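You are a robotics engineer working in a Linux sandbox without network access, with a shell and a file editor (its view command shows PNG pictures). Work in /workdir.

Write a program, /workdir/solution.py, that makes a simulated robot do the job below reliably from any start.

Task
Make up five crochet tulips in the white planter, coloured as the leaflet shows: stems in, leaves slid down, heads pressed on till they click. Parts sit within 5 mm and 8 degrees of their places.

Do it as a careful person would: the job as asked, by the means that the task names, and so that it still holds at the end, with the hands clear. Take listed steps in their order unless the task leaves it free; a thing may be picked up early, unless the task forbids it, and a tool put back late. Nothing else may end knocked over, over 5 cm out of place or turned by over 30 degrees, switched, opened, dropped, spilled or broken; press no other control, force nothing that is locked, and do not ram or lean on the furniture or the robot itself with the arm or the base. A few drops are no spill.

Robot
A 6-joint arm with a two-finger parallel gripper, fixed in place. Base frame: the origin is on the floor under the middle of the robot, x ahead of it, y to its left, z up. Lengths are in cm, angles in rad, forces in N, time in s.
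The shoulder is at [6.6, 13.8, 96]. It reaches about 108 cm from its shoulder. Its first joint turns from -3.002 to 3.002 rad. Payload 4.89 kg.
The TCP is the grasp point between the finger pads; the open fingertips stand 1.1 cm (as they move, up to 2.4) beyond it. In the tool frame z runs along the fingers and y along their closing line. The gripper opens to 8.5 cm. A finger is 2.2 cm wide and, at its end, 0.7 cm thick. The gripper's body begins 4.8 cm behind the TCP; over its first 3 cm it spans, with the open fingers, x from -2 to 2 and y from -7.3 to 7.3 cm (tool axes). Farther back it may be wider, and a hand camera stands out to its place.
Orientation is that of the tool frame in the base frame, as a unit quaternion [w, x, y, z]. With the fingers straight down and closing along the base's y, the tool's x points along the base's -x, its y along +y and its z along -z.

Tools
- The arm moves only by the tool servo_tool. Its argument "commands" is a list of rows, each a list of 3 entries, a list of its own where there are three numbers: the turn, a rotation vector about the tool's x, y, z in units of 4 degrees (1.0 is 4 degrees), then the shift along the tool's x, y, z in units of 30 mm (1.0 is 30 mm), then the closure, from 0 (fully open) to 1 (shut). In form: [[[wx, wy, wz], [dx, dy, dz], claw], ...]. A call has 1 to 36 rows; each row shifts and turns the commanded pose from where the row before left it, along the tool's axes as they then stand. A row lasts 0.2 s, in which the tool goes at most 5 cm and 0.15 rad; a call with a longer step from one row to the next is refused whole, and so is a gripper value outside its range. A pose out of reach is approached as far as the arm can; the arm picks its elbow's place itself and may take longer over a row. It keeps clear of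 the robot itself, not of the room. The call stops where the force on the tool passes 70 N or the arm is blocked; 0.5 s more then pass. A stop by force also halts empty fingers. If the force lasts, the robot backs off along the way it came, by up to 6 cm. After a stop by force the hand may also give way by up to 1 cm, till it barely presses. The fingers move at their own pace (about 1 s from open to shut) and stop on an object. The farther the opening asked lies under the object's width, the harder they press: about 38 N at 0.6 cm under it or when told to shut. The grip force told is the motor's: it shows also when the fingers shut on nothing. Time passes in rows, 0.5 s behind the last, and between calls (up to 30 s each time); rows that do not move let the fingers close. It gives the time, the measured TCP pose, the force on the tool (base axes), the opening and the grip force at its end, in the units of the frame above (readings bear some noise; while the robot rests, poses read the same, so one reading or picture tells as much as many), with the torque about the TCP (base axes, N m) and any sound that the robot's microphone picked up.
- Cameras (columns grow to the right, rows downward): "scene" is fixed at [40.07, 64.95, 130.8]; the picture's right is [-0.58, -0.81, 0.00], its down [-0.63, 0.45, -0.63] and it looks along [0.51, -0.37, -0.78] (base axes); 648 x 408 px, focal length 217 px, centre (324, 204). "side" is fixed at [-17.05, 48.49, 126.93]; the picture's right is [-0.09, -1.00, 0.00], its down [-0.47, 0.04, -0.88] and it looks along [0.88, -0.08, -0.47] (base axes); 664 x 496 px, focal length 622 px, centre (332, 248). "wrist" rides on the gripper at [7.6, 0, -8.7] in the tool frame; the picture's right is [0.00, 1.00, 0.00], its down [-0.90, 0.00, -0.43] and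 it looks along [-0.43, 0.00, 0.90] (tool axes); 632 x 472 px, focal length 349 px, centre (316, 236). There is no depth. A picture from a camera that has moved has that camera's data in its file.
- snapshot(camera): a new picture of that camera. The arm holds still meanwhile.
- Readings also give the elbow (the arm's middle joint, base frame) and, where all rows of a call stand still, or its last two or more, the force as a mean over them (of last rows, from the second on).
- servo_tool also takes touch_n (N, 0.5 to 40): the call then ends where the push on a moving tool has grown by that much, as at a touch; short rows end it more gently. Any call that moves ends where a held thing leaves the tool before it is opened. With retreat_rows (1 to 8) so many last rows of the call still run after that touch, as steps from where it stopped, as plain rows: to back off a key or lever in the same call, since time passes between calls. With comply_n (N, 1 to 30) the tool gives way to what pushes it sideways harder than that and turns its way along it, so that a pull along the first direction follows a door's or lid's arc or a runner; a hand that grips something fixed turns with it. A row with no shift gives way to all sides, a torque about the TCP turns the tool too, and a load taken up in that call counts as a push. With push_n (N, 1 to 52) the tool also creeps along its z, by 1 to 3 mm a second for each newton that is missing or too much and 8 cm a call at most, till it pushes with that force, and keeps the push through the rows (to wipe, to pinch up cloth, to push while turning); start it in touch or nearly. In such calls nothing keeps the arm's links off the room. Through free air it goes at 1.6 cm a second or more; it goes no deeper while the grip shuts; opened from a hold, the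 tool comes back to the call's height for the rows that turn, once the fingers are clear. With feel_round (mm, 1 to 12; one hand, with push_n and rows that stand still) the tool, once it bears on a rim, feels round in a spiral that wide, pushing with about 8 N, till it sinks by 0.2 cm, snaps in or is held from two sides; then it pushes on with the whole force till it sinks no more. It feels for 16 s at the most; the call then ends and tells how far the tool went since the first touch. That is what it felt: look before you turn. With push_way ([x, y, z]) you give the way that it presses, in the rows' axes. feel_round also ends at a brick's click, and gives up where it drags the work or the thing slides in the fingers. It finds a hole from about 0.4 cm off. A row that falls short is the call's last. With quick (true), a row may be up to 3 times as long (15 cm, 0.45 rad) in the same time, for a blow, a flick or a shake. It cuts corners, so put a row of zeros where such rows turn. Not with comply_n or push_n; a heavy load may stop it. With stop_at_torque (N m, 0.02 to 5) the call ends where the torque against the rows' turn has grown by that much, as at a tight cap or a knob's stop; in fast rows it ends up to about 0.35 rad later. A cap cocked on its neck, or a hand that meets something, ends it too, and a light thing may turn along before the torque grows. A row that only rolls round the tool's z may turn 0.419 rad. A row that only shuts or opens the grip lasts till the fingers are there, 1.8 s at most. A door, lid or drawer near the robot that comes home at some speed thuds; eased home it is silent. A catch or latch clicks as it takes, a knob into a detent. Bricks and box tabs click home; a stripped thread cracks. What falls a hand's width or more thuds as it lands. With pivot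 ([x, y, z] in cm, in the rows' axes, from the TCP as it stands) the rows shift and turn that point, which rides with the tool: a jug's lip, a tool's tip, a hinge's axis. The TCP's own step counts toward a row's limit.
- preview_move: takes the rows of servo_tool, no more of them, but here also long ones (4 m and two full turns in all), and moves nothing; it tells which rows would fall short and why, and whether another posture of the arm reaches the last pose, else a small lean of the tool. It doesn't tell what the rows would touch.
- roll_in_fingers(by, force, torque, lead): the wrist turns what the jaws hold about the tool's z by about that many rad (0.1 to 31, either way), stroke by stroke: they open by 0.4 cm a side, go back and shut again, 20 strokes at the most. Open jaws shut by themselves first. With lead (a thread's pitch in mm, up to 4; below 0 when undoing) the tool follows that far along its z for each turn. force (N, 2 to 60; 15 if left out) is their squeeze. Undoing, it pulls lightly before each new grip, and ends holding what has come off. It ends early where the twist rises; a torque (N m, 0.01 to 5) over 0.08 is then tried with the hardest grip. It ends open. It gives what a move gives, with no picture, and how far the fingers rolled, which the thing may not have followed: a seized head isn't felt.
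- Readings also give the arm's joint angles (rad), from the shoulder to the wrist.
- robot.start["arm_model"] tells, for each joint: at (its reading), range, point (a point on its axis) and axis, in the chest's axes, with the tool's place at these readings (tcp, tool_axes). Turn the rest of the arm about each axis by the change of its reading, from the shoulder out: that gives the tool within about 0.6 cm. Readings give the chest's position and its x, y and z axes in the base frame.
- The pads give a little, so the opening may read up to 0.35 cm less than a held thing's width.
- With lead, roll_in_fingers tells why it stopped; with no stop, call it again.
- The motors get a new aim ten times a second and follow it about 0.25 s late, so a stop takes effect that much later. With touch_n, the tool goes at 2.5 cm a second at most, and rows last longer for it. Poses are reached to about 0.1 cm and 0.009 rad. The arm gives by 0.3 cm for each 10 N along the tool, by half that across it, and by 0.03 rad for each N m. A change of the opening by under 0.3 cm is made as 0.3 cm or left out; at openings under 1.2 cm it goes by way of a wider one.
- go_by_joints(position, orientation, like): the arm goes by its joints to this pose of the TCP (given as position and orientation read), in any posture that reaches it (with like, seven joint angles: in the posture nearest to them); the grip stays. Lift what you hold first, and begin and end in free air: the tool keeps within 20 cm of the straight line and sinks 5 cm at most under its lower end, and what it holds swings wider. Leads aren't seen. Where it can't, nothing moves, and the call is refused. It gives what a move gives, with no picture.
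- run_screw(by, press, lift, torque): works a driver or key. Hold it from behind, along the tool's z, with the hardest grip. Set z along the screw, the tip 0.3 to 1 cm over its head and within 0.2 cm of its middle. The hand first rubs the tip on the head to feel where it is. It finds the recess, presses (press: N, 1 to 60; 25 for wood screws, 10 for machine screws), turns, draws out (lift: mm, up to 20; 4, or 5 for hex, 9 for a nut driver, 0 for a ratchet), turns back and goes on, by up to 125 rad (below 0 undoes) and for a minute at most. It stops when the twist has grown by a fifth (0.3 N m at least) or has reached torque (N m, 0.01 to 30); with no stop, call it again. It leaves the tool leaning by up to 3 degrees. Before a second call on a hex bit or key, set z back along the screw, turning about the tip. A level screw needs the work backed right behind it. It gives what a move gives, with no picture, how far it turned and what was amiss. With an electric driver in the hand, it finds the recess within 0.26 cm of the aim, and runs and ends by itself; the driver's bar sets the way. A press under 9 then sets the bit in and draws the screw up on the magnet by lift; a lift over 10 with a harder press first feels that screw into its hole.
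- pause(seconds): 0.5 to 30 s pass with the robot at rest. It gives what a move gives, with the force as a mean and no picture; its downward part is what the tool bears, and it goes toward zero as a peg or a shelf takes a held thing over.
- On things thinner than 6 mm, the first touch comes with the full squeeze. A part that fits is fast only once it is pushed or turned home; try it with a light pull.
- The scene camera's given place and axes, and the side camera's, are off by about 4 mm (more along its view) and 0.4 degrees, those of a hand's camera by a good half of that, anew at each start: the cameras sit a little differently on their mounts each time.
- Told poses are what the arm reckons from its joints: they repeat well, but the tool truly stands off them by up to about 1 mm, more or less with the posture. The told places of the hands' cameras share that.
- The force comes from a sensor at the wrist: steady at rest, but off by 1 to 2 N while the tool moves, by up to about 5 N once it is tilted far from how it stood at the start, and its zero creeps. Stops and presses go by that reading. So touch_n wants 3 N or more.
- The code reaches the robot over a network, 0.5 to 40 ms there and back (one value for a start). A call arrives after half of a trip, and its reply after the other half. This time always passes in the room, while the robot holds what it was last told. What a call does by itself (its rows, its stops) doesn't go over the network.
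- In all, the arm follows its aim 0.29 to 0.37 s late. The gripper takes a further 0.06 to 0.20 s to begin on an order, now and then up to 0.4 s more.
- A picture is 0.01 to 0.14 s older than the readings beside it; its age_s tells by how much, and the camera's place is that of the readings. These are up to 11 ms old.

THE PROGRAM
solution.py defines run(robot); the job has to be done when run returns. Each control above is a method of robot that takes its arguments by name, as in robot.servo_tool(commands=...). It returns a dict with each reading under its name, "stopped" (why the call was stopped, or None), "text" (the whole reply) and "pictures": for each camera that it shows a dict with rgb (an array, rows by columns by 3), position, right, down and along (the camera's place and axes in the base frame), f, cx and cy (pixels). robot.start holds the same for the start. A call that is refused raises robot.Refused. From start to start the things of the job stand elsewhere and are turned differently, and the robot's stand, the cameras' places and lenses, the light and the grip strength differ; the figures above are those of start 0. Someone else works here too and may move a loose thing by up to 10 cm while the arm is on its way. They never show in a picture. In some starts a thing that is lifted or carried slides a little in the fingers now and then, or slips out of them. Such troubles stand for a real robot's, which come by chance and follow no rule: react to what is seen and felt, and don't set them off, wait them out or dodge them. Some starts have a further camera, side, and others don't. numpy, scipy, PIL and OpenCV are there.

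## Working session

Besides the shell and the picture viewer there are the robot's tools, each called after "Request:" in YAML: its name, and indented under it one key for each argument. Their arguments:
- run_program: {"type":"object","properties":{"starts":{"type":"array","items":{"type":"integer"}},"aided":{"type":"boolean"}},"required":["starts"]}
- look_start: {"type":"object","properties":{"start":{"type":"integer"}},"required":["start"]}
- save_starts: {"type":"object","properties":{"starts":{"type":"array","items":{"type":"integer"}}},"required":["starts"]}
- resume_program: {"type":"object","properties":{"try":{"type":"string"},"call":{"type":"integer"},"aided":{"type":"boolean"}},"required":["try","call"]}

Start 0 reads:
clock: 0.0
position: [58.18, 10.96, 101.51]
orientation: [0.0, 0.0, 1.0, 0.0]
wrist_force: [0.0, 0.0, 0.0]
moment: [0.0, 0.0, 0.0]
finger_gap: 8.51
grasp_force: 0.1
joint angles: [-0.047, 0.106, 0.0, 1.791, 1.897, 1.571, -0.045]
elbow: [10.51, 0.49, 138.3]
chest position: [-0.01, 0.0, 95.99]
chest axes: [[1.0, 0.0002, 0.0], [-0.0002, 1.0, 0.0], [0.0, 0.0, 1.0]]
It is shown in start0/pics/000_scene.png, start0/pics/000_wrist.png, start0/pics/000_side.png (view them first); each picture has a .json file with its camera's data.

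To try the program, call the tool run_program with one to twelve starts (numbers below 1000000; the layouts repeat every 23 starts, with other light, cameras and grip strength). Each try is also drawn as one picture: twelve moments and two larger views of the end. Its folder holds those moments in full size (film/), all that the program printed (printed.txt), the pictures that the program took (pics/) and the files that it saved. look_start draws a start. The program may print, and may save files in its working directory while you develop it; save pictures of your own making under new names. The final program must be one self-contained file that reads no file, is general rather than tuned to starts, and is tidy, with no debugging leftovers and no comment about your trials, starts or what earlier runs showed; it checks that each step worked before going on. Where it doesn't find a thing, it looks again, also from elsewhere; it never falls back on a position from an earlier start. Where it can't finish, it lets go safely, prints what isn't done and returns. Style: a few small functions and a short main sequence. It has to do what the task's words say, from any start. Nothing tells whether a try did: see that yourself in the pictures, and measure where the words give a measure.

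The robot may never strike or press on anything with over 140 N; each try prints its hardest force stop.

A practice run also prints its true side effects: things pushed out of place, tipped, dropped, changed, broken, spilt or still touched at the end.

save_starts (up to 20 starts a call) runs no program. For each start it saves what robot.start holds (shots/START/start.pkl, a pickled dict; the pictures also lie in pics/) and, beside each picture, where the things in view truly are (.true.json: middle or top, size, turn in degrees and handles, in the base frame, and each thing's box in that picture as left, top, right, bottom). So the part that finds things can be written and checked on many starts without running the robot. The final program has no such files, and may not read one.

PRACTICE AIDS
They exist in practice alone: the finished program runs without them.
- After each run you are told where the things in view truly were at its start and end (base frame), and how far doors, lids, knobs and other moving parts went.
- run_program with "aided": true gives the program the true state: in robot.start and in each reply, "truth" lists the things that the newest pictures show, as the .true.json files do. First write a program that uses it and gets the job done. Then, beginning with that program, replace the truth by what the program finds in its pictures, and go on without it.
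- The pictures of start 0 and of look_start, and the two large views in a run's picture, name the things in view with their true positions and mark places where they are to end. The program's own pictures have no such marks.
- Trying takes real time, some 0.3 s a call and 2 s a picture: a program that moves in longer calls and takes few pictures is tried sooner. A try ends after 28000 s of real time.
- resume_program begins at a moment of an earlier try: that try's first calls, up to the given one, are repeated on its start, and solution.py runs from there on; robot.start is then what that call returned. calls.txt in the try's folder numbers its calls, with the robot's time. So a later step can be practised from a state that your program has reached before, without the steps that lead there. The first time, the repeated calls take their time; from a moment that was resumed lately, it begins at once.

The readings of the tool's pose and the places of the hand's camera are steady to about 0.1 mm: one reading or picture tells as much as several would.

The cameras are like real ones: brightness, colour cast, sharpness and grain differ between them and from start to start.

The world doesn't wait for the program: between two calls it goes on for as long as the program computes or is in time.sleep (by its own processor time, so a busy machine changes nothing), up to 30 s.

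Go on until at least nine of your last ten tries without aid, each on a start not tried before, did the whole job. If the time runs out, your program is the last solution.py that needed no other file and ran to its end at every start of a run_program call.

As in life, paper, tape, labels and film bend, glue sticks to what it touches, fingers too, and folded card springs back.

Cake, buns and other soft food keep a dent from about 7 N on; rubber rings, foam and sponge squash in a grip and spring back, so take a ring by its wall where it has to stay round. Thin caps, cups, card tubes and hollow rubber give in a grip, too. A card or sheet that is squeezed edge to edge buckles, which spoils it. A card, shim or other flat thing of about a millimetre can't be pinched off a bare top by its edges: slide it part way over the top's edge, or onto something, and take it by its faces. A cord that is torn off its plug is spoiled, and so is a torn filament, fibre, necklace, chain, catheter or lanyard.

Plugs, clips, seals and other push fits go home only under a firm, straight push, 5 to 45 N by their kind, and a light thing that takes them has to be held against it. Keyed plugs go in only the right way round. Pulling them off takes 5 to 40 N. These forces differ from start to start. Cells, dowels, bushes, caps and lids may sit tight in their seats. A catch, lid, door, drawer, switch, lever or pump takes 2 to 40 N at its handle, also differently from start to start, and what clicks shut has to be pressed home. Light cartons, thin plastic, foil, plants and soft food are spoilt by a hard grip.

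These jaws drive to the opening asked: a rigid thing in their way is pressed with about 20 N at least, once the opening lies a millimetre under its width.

```bash
cd /workdir && ls -laR . | head -50 && for f in start0/pics/*.json; do echo $f; cat $f; echo; done; nproc; free -g; python3 -c "import numpy, scipy, cv2, PIL; print(numpy.__version__, scipy.__version__, cv2.__version__, PIL.__version__)"; python3 --version
```

```text
.:
total 16
drwxr-xr-x  4 agent agent 4096 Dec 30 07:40 .
drwxr-xr-x 22 root  root  4096 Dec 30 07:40 ..
drwxr-xr-x  2 agent agent 4096 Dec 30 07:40 pics
drwxr-xr-x  3 agent agent 4096 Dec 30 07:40 start0

./pics:
total 8
drwxr-xr-x 2 agent agent 4096 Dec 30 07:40 .
drwxr-xr-x 4 agent agent 4096 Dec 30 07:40 ..

./start0:
total 12
drwxr-xr-x 3 agent agent 4096 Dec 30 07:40 .
drwxr-xr-x 4 agent agent 4096 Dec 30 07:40 ..
drwxr-xr-x 2 agent agent 4096 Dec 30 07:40 pics

./start0/pics:
total 1516
drwxr-xr-x 2 agent agent   4096 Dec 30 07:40 .
drwxr-xr-x 3 agent agent   4096 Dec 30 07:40 ..
-rw-r--r-- 1 agent agent    193 Jan  1  1970 000_scene.json
-rw-r--r-- 1 agent agent 452016 Jan  1  1970 000_scene.png
-rw-r--r-- 1 agent agent    197 Jan  1  1970 000_side.json
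-rw-r--r-- 1 agent agent 579536 Jan  1  1970 000_side.png
-rw-r--r-- 1 agent agent    195 Jan  1  1970 000_wrist.json
-rw-r--r-- 1 agent agent 493079 Jan  1  1970 000_wrist.png
start0/pics/000_scene.json
{"position": [40.07, 64.95, 130.8], "right": [-0.5833, -0.8123, 0.0], "down": [-0.633, 0.4545, -0.6266], "along": [0.509, -0.3655, -0.7793], "f": 217.2, "cx": 324.0, "cy": 204.0, "age_s": 0.08}
start0/pics/000_side.json
{"position": [-17.05, 48.49, 126.93], "right": [-0.0872, -0.9962, 0.0], "down": [-0.4683, 0.041, -0.8826], "along": [0.8793, -0.0769, -0.4701], "f": 621.6, "cx": 332.0, "cy": 248.0, "age_s": 0.074}
start0/pics/000_wrist.json
{"position": [50.61, 11.01, 110.23], "right": [0.0013, 1.0, -0.0008], "down": [0.9027, -0.0008, 0.4303], "along": [0.4303, -0.0013, -0.9027], "f": 348.8, "cx": 316.0, "cy": 236.0, "age_s": 0.037}
2
               total        used        free      shared  buff/cache   available
Mem:               3           0           3           0           0           3
Swap:              0           0           0
2.3.5 1.16.1 4.12.0 12.3.0
Python 3.13.15
```

View /workdir/start0/pics/000_scene.png

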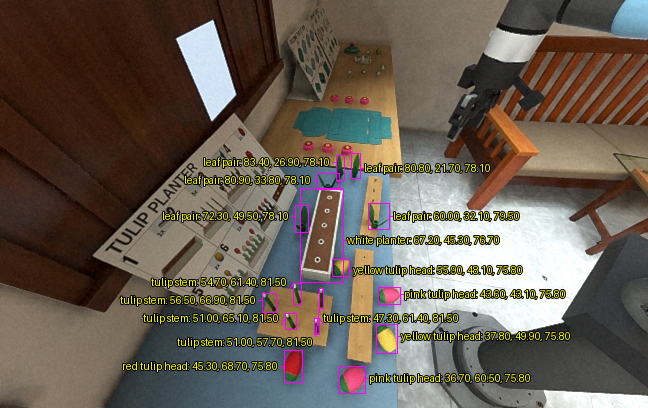

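View /workdir/start0/pics/000_wrist.png

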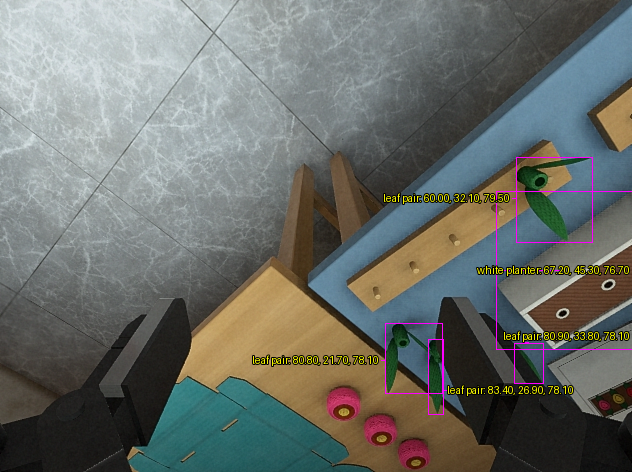

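View /workdir/start0/pics/000_side.png

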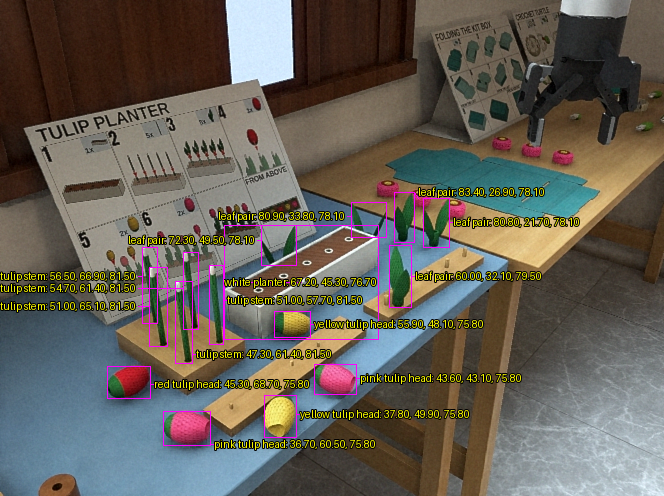

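Request:
save_starts:
  starts: [0,1,2,3,4,5,6,7,8,9,10,11]

```text
shots/0: start.pkl, pics/000_scene.true.json, pics/000_wrist.true.json, pics/000_side.true.json
shots/1: start.pkl, pics/000_scene.true.json, pics/000_wrist.true.json, pics/000_side.true.json
shots/2: start.pkl, pics/000_scene.true.json, pics/000_wrist.true.json, pics/000_side.true.json
shots/3: start.pkl, pics/000_scene.true.json, pics/000_wrist.true.json, pics/000_side.true.json
shots/4: start.pkl, pics/000_scene.true.json, pics/000_wrist.true.json, pics/000_side.true.json
shots/5: start.pkl, pics/000_scene.true.json, pics/000_wrist.true.json, pics/000_side.true.json
shots/6: start.pkl, pics/000_scene.true.json, pics/000_wrist.true.json, pics/000_side.true.json
shots/7: start.pkl, pics/000_scene.true.json, pics/000_wrist.true.json, pics/000_side.true.json
shots/8: start.pkl, pics/000_scene.true.json, pics/000_wrist.true.json, pics/000_side.true.json
shots/9: start.pkl, pics/000_scene.true.json, pics/000_wrist.true.json, pics/000_side.true.json
shots/10: start.pkl, pics/000_scene.true.json, pics/000_wrist.true.json, pics/000_side.true.json
shots/11: start.pkl, pics/000_scene.true.json, pics/000_wrist.true.json, pics/000_side.true.json
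```

Request:
look_start:
  start: 1

```text
clock: 0.0
position: [33.18, -53.49, 100.59]
orientation: [0.0, 0.0, 1.0, -0.001]
wrist_force: [0.0, 0.0, 0.0]
moment: [0.0, 0.0, 0.0]
finger_gap: 8.52
grasp_force: 0.0
joint angles: [-1.326, 0.267, 0.0, 1.62, 1.888, 1.571, -1.325]
elbow: [9.41, -10.71, 137.0]
chest position: [0.0, -0.01, 96.0]
chest axes: [[1.0, 0.0, 0.0], [0.0, 1.0, 0.0], [0.0, 0.0, 1.0]]
pictures: runs/002_start1/pics/000_scene.png, runs/002_start1/pics/000_wrist.png, runs/002_start1/pics/000_side.png
```

```bash
cd /workdir && ls -R shots/0 runs; for f in shots/0/pics/*.true.json; do echo $f; cat $f; echo; done; python3 -c "
import pickle
d=pickle.load(open('shots/0/start.pkl','rb'))
for k,v in d.items():
    if k!='pictures': print(k,':',v)
    else:
        for c,p in v.items(): print(c,{kk:(vv if kk!='rgb' else vv.shape) for kk,vv in p.items()})
"
```

```text
runs:
002_start1

runs/002_start1:
pics

runs/002_start1/pics:
000_scene.json
000_scene.png
000_side.json
000_side.png
000_wrist.json
000_wrist.png

shots/0:
pics
start.pkl

shots/0/pics:
000_scene.json
000_scene.png
000_scene.true.json
000_side.json
000_side.png
000_side.true.json
000_wrist.json
000_wrist.png
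000_wrist.true.json
shots/0/pics/000_scene.true.json
{"time_s": 0.0, "things": [{"name": "white planter", "centre": [67.2, 45.3, 76.7], "size": [27.4, 7.4, 5.5], "yaw": -45.0, "tilt": 0, "foot_top_z": [74.0, 79.5], "box": [300, 188, 343, 282]}, {"name": "tulip stem", "centre": [47.3, 61.4, 81.5], "size": [0.8, 0.8, 14.2], "yaw": -135.0, "tilt": 0, "foot_top_z": [74.4, 88.6], "box": [314, 318, 319, 334]}, {"name": "leaf pair", "centre": [72.3, 49.5, 78.1], "size": [7.2, 2.3, 8.3], "yaw": -50.0, "tilt": 0, "foot_top_z": [74.0, 82.3], "box": [295, 205, 308, 232]}, {"name": "tulip stem", "centre": [51.0, 57.7, 81.5], "size": [0.8, 0.8, 14.2], "yaw": -135.0, "tilt": 0, "foot_top_z": [74.4, 88.6], "box": [319, 288, 323, 308]}, {"name": "leaf pair", "centre": [60.0, 32.1, 79.5], "size": [7.2, 2.3, 8.3], "yaw": -178.0, "tilt": 0, "foot_top_z": [75.4, 83.7], "box": [368, 203, 389, 229]}, {"name": "tulip stem", "centre": [51.0, 65.1, 81.5], "size": [0.8, 0.8, 14.2], "yaw": -135.0, "tilt": 0, "foot_top_z": [74.4, 88.6], "box": [285, 313, 296, 329]}, {"name": "leaf pair", "centre": [80.9, 33.8, 78.1], "size": [7.2, 2.3, 8.3], "yaw": -128.0, "tilt": 0, "foot_top_z": [74.0, 82.3], "box": [317, 173, 339, 189]}, {"name": "tulip stem", "centre": [54.7, 61.4, 81.5], "size": [0.8, 0.8, 14.2], "yaw": -135.0, "tilt": 0, "foot_top_z": [74.4, 88.6], "box": [293, 283, 301, 304]}, {"name": "leaf pair", "centre": [83.4, 26.9, 78.1], "size": [7.2, 2.3, 8.3], "yaw": -31.0, "tilt": 0, "foot_top_z": [74.0, 82.3], "box": [336, 155, 344, 180]}, {"name": "tulip stem", "centre": [56.5, 66.9, 81.5], "size": [0.8, 0.8, 14.2], "yaw": -135.0, "tilt": 0, "foot_top_z": [74.4, 88.6], "box": [262, 293, 276, 312]}, {"name": "leaf pair", "centre": [80.8, 21.7, 78.1], "size": [7.2, 2.3, 8.3], "yaw": 131.0, "tilt":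 0, "foot_top_z": [74.0, 82.3], "box": [351, 153, 360, 178]}, {"name": "pink tulip head", "centre": [36.7, 60.5, 75.8], "size": [3.6, 3.6, 4.9], "yaw": 78.0, "tilt": 90, "foot_top_z": [74.0, 77.6], "box": [339, 366, 365, 393]}, {"name": "yellow tulip head", "centre": [55.9, 48.1, 75.8], "size": [3.6, 3.6, 4.9], "yaw": 13.0, "tilt": 99, "foot_top_z": [73.0, 78.7], "box": [332, 259, 349, 276]}, {"name": "red tulip head", "centre": [45.3, 68.7, 75.8], "size": [3.6, 3.6, 4.9], "yaw": 129.0, "tilt": 90, "foot_top_z": [74.0, 77.6], "box": [284, 350, 302, 382]}, {"name": "yellow tulip head", "centre": [37.8, 49.9, 75.8], "size": [3.6, 3.6, 4.9], "yaw": -100.0, "tilt": 90, "foot_top_z": [73.5, 78.1], "box": [376, 324, 397, 353]}, {"name": "pink tulip head", "centre": [43.6, 43.1, 75.8], "size": [3.6, 3.6, 4.9], "yaw": 62.0, "tilt": 90, "foot_top_z": [74.0, 77.6], "box": [378, 287, 400, 304]}]}
shots/0/pics/000_side.true.json
{"time_s": 0.0, "things": [{"name": "white planter", "centre": [67.2, 45.3, 76.7], "size": [27.4, 7.4, 5.5], "yaw": -45.0, "tilt": 0, "foot_top_z": [74.0, 79.5], "box": [224, 225, 378, 339]}, {"name": "tulip stem", "centre": [47.3, 61.4, 81.5], "size": [0.8, 0.8, 14.2], "yaw": -135.0, "tilt": 0, "foot_top_z": [74.4, 88.6], "box": [175, 281, 192, 363]}, {"name": "leaf pair", "centre": [72.3, 49.5, 78.1], "size": [7.2, 2.3, 8.3], "yaw": -50.0, "tilt": 0, "foot_top_z": [74.0, 82.3], "box": [261, 225, 296, 265]}, {"name": "tulip stem", "centre": [51.0, 57.7, 81.5], "size": [0.8, 0.8, 14.2], "yaw": -135.0, "tilt": 0, "foot_top_z": [74.4, 88.6], "box": [209, 265, 223, 344]}, {"name": "leaf pair", "centre": [60.0, 32.1, 79.5], "size": [7.2, 2.3, 8.3], "yaw": -178.0, "tilt": 0, "foot_top_z": [75.4, 83.7], "box": [389, 245, 411, 307]}, {"name": "tulip stem", "centre":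 [51.0, 65.1, 81.5], "size": [0.8, 0.8, 14.2], "yaw": -135.0, "tilt": 0, "foot_top_z": [74.4, 88.6], "box": [149, 267, 167, 346]}, {"name": "leaf pair", "centre": [80.9, 33.8, 78.1], "size": [7.2, 2.3, 8.3], "yaw": -128.0, "tilt": 0, "foot_top_z": [74.0, 82.3], "box": [351, 202, 386, 237]}, {"name": "tulip stem", "centre": [54.7, 61.4, 81.5], "size": [0.8, 0.8, 14.2], "yaw": -135.0, "tilt": 0, "foot_top_z": [74.4, 88.6], "box": [183, 252, 198, 329]}, {"name": "leaf pair", "centre": [83.4, 26.9, 78.1], "size": [7.2, 2.3, 8.3], "yaw": -31.0, "tilt": 0, "foot_top_z": [74.0, 82.3], "box": [394, 192, 414, 242]}, {"name": "tulip stem", "centre": [56.5, 66.9, 81.5], "size": [0.8, 0.8, 14.2], "yaw": -135.0, "tilt": 0, "foot_top_z": [74.4, 88.6], "box": [142, 247, 157, 323]}, {"name": "leaf pair", "centre": [80.8, 21.7, 78.1], "size": [7.2, 2.3, 8.3], "yaw": 131.0, "tilt": 0, "foot_top_z": [74.0, 82.3], "box": [423, 198, 449, 247]}, {"name": "pink tulip head", "centre": [36.7, 60.5, 75.8], "size": [3.6, 3.6, 4.9], "yaw": 78.0, "tilt": 90, "foot_top_z": [74.0, 77.6], "box": [163, 411, 210, 445]}, {"name": "yellow tulip head", "centre": [55.9, 48.1, 75.8], "size": [3.6, 3.6, 4.9], "yaw": 13.0, "tilt": 99, "foot_top_z": [73.0, 78.7], "box": [274, 311, 310, 337]}, {"name": "red tulip head", "centre": [45.3, 68.7, 75.8], "size": [3.6, 3.6, 4.9], "yaw": 129.0, "tilt": 90, "foot_top_z": [74.0, 77.6], "box": [107, 366, 150, 398]}, {"name": "yellow tulip head", "centre": [37.8, 49.9, 75.8], "size": [3.6, 3.6, 4.9], "yaw": -100.0, "tilt": 90, "foot_top_z": [73.5, 78.1], "box": [264, 395, 296, 437]}, {"name": "pink tulip head", "centre": [43.6, 43.1, 75.8], "size": [3.6, 3.6, 4.9], "yaw": 62.0, "tilt": 90, "foot_top_z": [74.0, 77.6], "box": [314, 364, 356, 394]}]}
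shots/0/pics/000_wrist.true.json
{"time_s": 0.0, "things": [{"name": "white planter", "centre": [67.2, 45.3, 76.7], "size": [27.4, 7.4, 5.5], "yaw": -45.0, "tilt": 0, "foot_top_z": [74.0, 79.5], "box": [496, 191, 632, 349]}, {"name": "tulip stem", "centre": [47.3, 61.4, 81.5], "size": [0.8, 0.8, 14.2], "yaw": -135.0, "tilt": 0, "foot_top_z": [74.4, 88.6]}, {"name": "leaf pair", "centre": [72.3, 49.5, 78.1], "size": [7.2, 2.3, 8.3], "yaw": -50.0, "tilt": 0, "foot_top_z": [74.0, 82.3]}, {"name": "tulip stem", "centre": [51.0, 57.7, 81.5], "size": [0.8, 0.8, 14.2], "yaw": -135.0, "tilt": 0, "foot_top_z": [74.4, 88.6]}, {"name": "leaf pair", "centre": [60.0, 32.1, 79.5], "size": [7.2, 2.3, 8.3], "yaw": -178.0, "tilt": 0, "foot_top_z": [75.4, 83.7], "box": [516, 157, 592, 242]}, {"name": "tulip stem", "centre": [51.0, 65.1, 81.5], "size": [0.8, 0.8, 14.2], "yaw": -135.0, "tilt": 0, "foot_top_z": [74.4, 88.6]}, {"name": "leaf pair", "centre": [80.9, 33.8, 78.1], "size": [7.2, 2.3, 8.3], "yaw": -128.0, "tilt": 0, "foot_top_z": [74.0, 82.3], "box": [514, 343, 543, 383]}, {"name": "tulip stem", "centre": [54.7, 61.4, 81.5], "size": [0.8, 0.8, 14.2], "yaw": -135.0, "tilt": 0, "foot_top_z": [74.4, 88.6]}, {"name": "leaf pair", "centre": [83.4, 26.9, 78.1], "size": [7.2, 2.3, 8.3], "yaw": -31.0, "tilt": 0, "foot_top_z": [74.0, 82.3], "box": [428, 339, 443, 414]}, {"name": "tulip stem", "centre": [56.5, 66.9, 81.5], "size": [0.8, 0.8, 14.2], "yaw": -135.0, "tilt": 0, "foot_top_z": [74.4, 88.6]}, {"name": "leaf pair", "centre": [80.8, 21.7, 78.1], "size": [7.2, 2.3, 8.3], "yaw": 131.0, "tilt": 0, "foot_top_z": [74.0, 82.3], "box": [385, 323, 442, 393]}, {"name": "pink tulip head", "centre": [36.7, 60.5, 75.8], "size": [3.6, 3.6, 4.9], "yaw": 78.0, "tilt": 90, "foot_top_z": [74.0, 77.6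]}, {"name": "yellow tulip head", "centre": [55.9, 48.1, 75.8], "size": [3.6, 3.6, 4.9], "yaw": 13.0, "tilt": 99, "foot_top_z": [73.0, 78.7]}, {"name": "red tulip head", "centre": [45.3, 68.7, 75.8], "size": [3.6, 3.6, 4.9], "yaw": 129.0, "tilt": 90, "foot_top_z": [74.0, 77.6]}, {"name": "yellow tulip head", "centre": [37.8, 49.9, 75.8], "size": [3.6, 3.6, 4.9], "yaw": -100.0, "tilt": 90, "foot_top_z": [73.5, 78.1]}, {"name": "pink tulip head", "centre": [43.6, 43.1, 75.8], "size": [3.6, 3.6, 4.9], "yaw": 62.0, "tilt": 90, "foot_top_z": [74.0, 77.6]}]}
stopped : None
text : clock: 0.0
position: [58.18, 10.96, 101.51]
orientation: [0.0, 0.0, 1.0, 0.0]
wrist_force: [0.0, 0.0, 0.0]
moment: [0.0, 0.0, 0.0]
finger_gap: 8.51
grasp_force: 0.1
joint angles: [-0.047, 0.106, 0.0, 1.791, 1.897, 1.571, -0.045]
elbow: [10.51, 0.49, 138.3]
chest position: [-0.01, 0.0, 95.99]
chest axes: [[1.0, 0.0002, 0.0], [-0.0002, 1.0, 0.0], [0.0, 0.0, 1.0]]
clock : 0.0
position : [58.18, 10.96, 101.51]
orientation : [0.0, 0.0, 1.0, 0.0]
wrist_force : [0.0, 0.0, 0.0]
moment : [0.0, 0.0, 0.0]
finger_gap : 8.51
grasp_force : 0.1
joint angles : [-0.047, 0.106, 0.0, 1.791, 1.897, 1.571, -0.045]
elbow : [10.51, 0.49, 138.3]
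chest position : [-0.01, 0.0, 95.99]
chest axes : [[1.0, 0.0002, 0.0], [-0.0002, 1.0, 0.0], [0.0, 0.0, 1.0]]
scene {'position': array([ 40.07,  64.95, 130.8 ]), 'right': array([-0.5833, -0.8123,  0.    ]), 'down': array([-0.633 ,  0.4545, -0.6266]), 'along': array([ 0.509 , -0.3655, -0.7793]), 'f': 217.2, 'cx': 324.0, 'cy': 204.0, 'age_s': 0.08, 'rgb': (408, 648, 3)}
wrist {'position': array([ 50.61,  11.01, 110.23]), 'right': array([ 1.3e-03,  1.0e+00, -8.0e-04]), 'down': array([ 9.027e-01, -8.000e-04,  4.303e-01]), 'along': array([ 0.4303, -0.0013, -0.9027]), 'f': 348.8, 'cx': 316.0, 'cy': 236.0, 'age_s': 0.037, 'rgb': (472, 632, 3)}
side {'position': array([-17.05,  48.49, 126.93]), 'right': array([-0.0872, -0.9962,  0.    ]), 'down': array([-0.4683,  0.041 , -0.8826]), 'along': array([ 0.8793, -0.0769, -0.4701]), 'f': 621.6, 'cx': 332.0, 'cy': 248.0, 'age_s': 0.074, 'rgb': (496, 664, 3)}
arm_model : {'at': [-0.0466, 0.10577, 0.0, 1.79141, 1.89735, 1.57115, -0.0459], 'range': [[-2.96706, 2.96706], [-1.65806, 1.95477], [0.0, 0.0], [0.03491, 2.86234], [-1.15192, 4.76475], [-2.96706, 2.96706], [-3.05433, 3.05433]], 'point': [[6.0, 0.0, 0.0], [6.64, 13.79, 0.0], [6.64, 13.79, 0.0], [10.51, 0.49, 42.26], [47.6, -1.24, 29.7], [48.2, 11.44, 29.7], [58.19, 10.97, 19.7]], 'axis': [[0.0, 0.0, 1.0], [0.0466, 0.9989, 0.0], [0.0, 0.0, 0.0], [0.0466, 0.9989, 0.0], [-0.0466, -0.9989, 0.0], [-0.9989, 0.0466, -0.0003], [0.0002, -0.0003, -1.0]], 'slides': [False, False, False, False, False, False, False], 'tcp': [58.19, 10.97, 5.5], 'tool_axes': [[-1.0, 0.0007, -0.0002], [0.0007, 1.0, -0.0003], [0.0002, -0.0003, -1.0]]}
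```

View /workdir/runs/002_start1/pics/000_side.png

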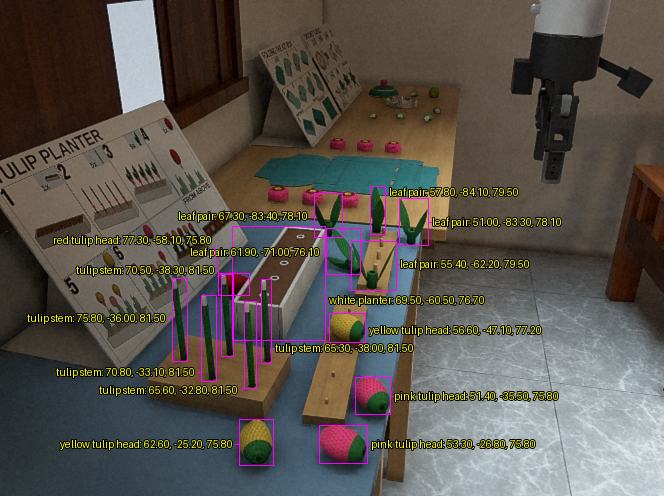

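View /workdir/runs/002_start1/pics/000_scene.png

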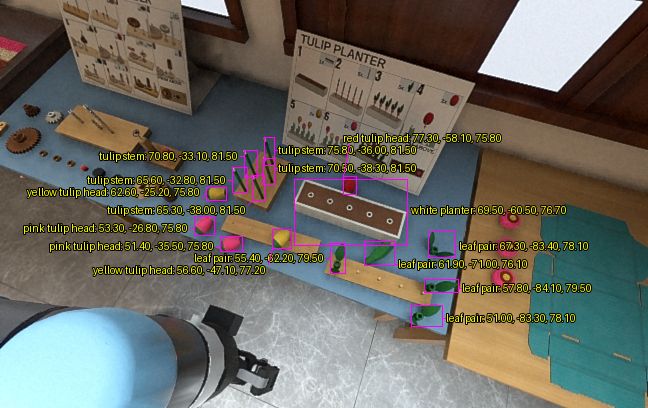

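Request:
save_starts:
  starts: [12,13,14,15,16,17,18,19,20,21,22,23,24,25]

```text
shots/12: start.pkl, pics/000_scene.true.json, pics/000_wrist.true.json, pics/000_side.true.json
shots/13: start.pkl, pics/000_scene.true.json, pics/000_wrist.true.json, pics/000_side.true.json
shots/14: start.pkl, pics/000_scene.true.json, pics/000_wrist.true.json, pics/000_side.true.json
shots/15: start.pkl, pics/000_scene.true.json, pics/000_wrist.true.json, pics/000_side.true.json
shots/16: start.pkl, pics/000_scene.true.json, pics/000_wrist.true.json, pics/000_side.true.json
shots/17: start.pkl, pics/000_scene.true.json, pics/000_wrist.true.json, pics/000_side.true.json
shots/18: start.pkl, pics/000_scene.true.json, pics/000_wrist.true.json, pics/000_side.true.json
shots/19: start.pkl, pics/000_scene.true.json, pics/000_wrist.true.json, pics/000_side.true.json
shots/20: start.pkl, pics/000_scene.true.json, pics/000_wrist.true.json, pics/000_side.true.json
shots/21: start.pkl, pics/000_scene.true.json, pics/000_wrist.true.json, pics/000_side.true.json
shots/22: start.pkl, pics/000_scene.true.json, pics/000_wrist.true.json, pics/000_side.true.json
shots/23: start.pkl, pics/000_scene.true.json, pics/000_wrist.true.json, pics/000_side.true.json
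shots/24: start.pkl, pics/000_scene.true.json, pics/000_wrist.true.json, pics/000_side.true.json
shots/25: start.pkl, pics/000_scene.true.json, pics/000_wrist.true.json, pics/000_side.true.json
```

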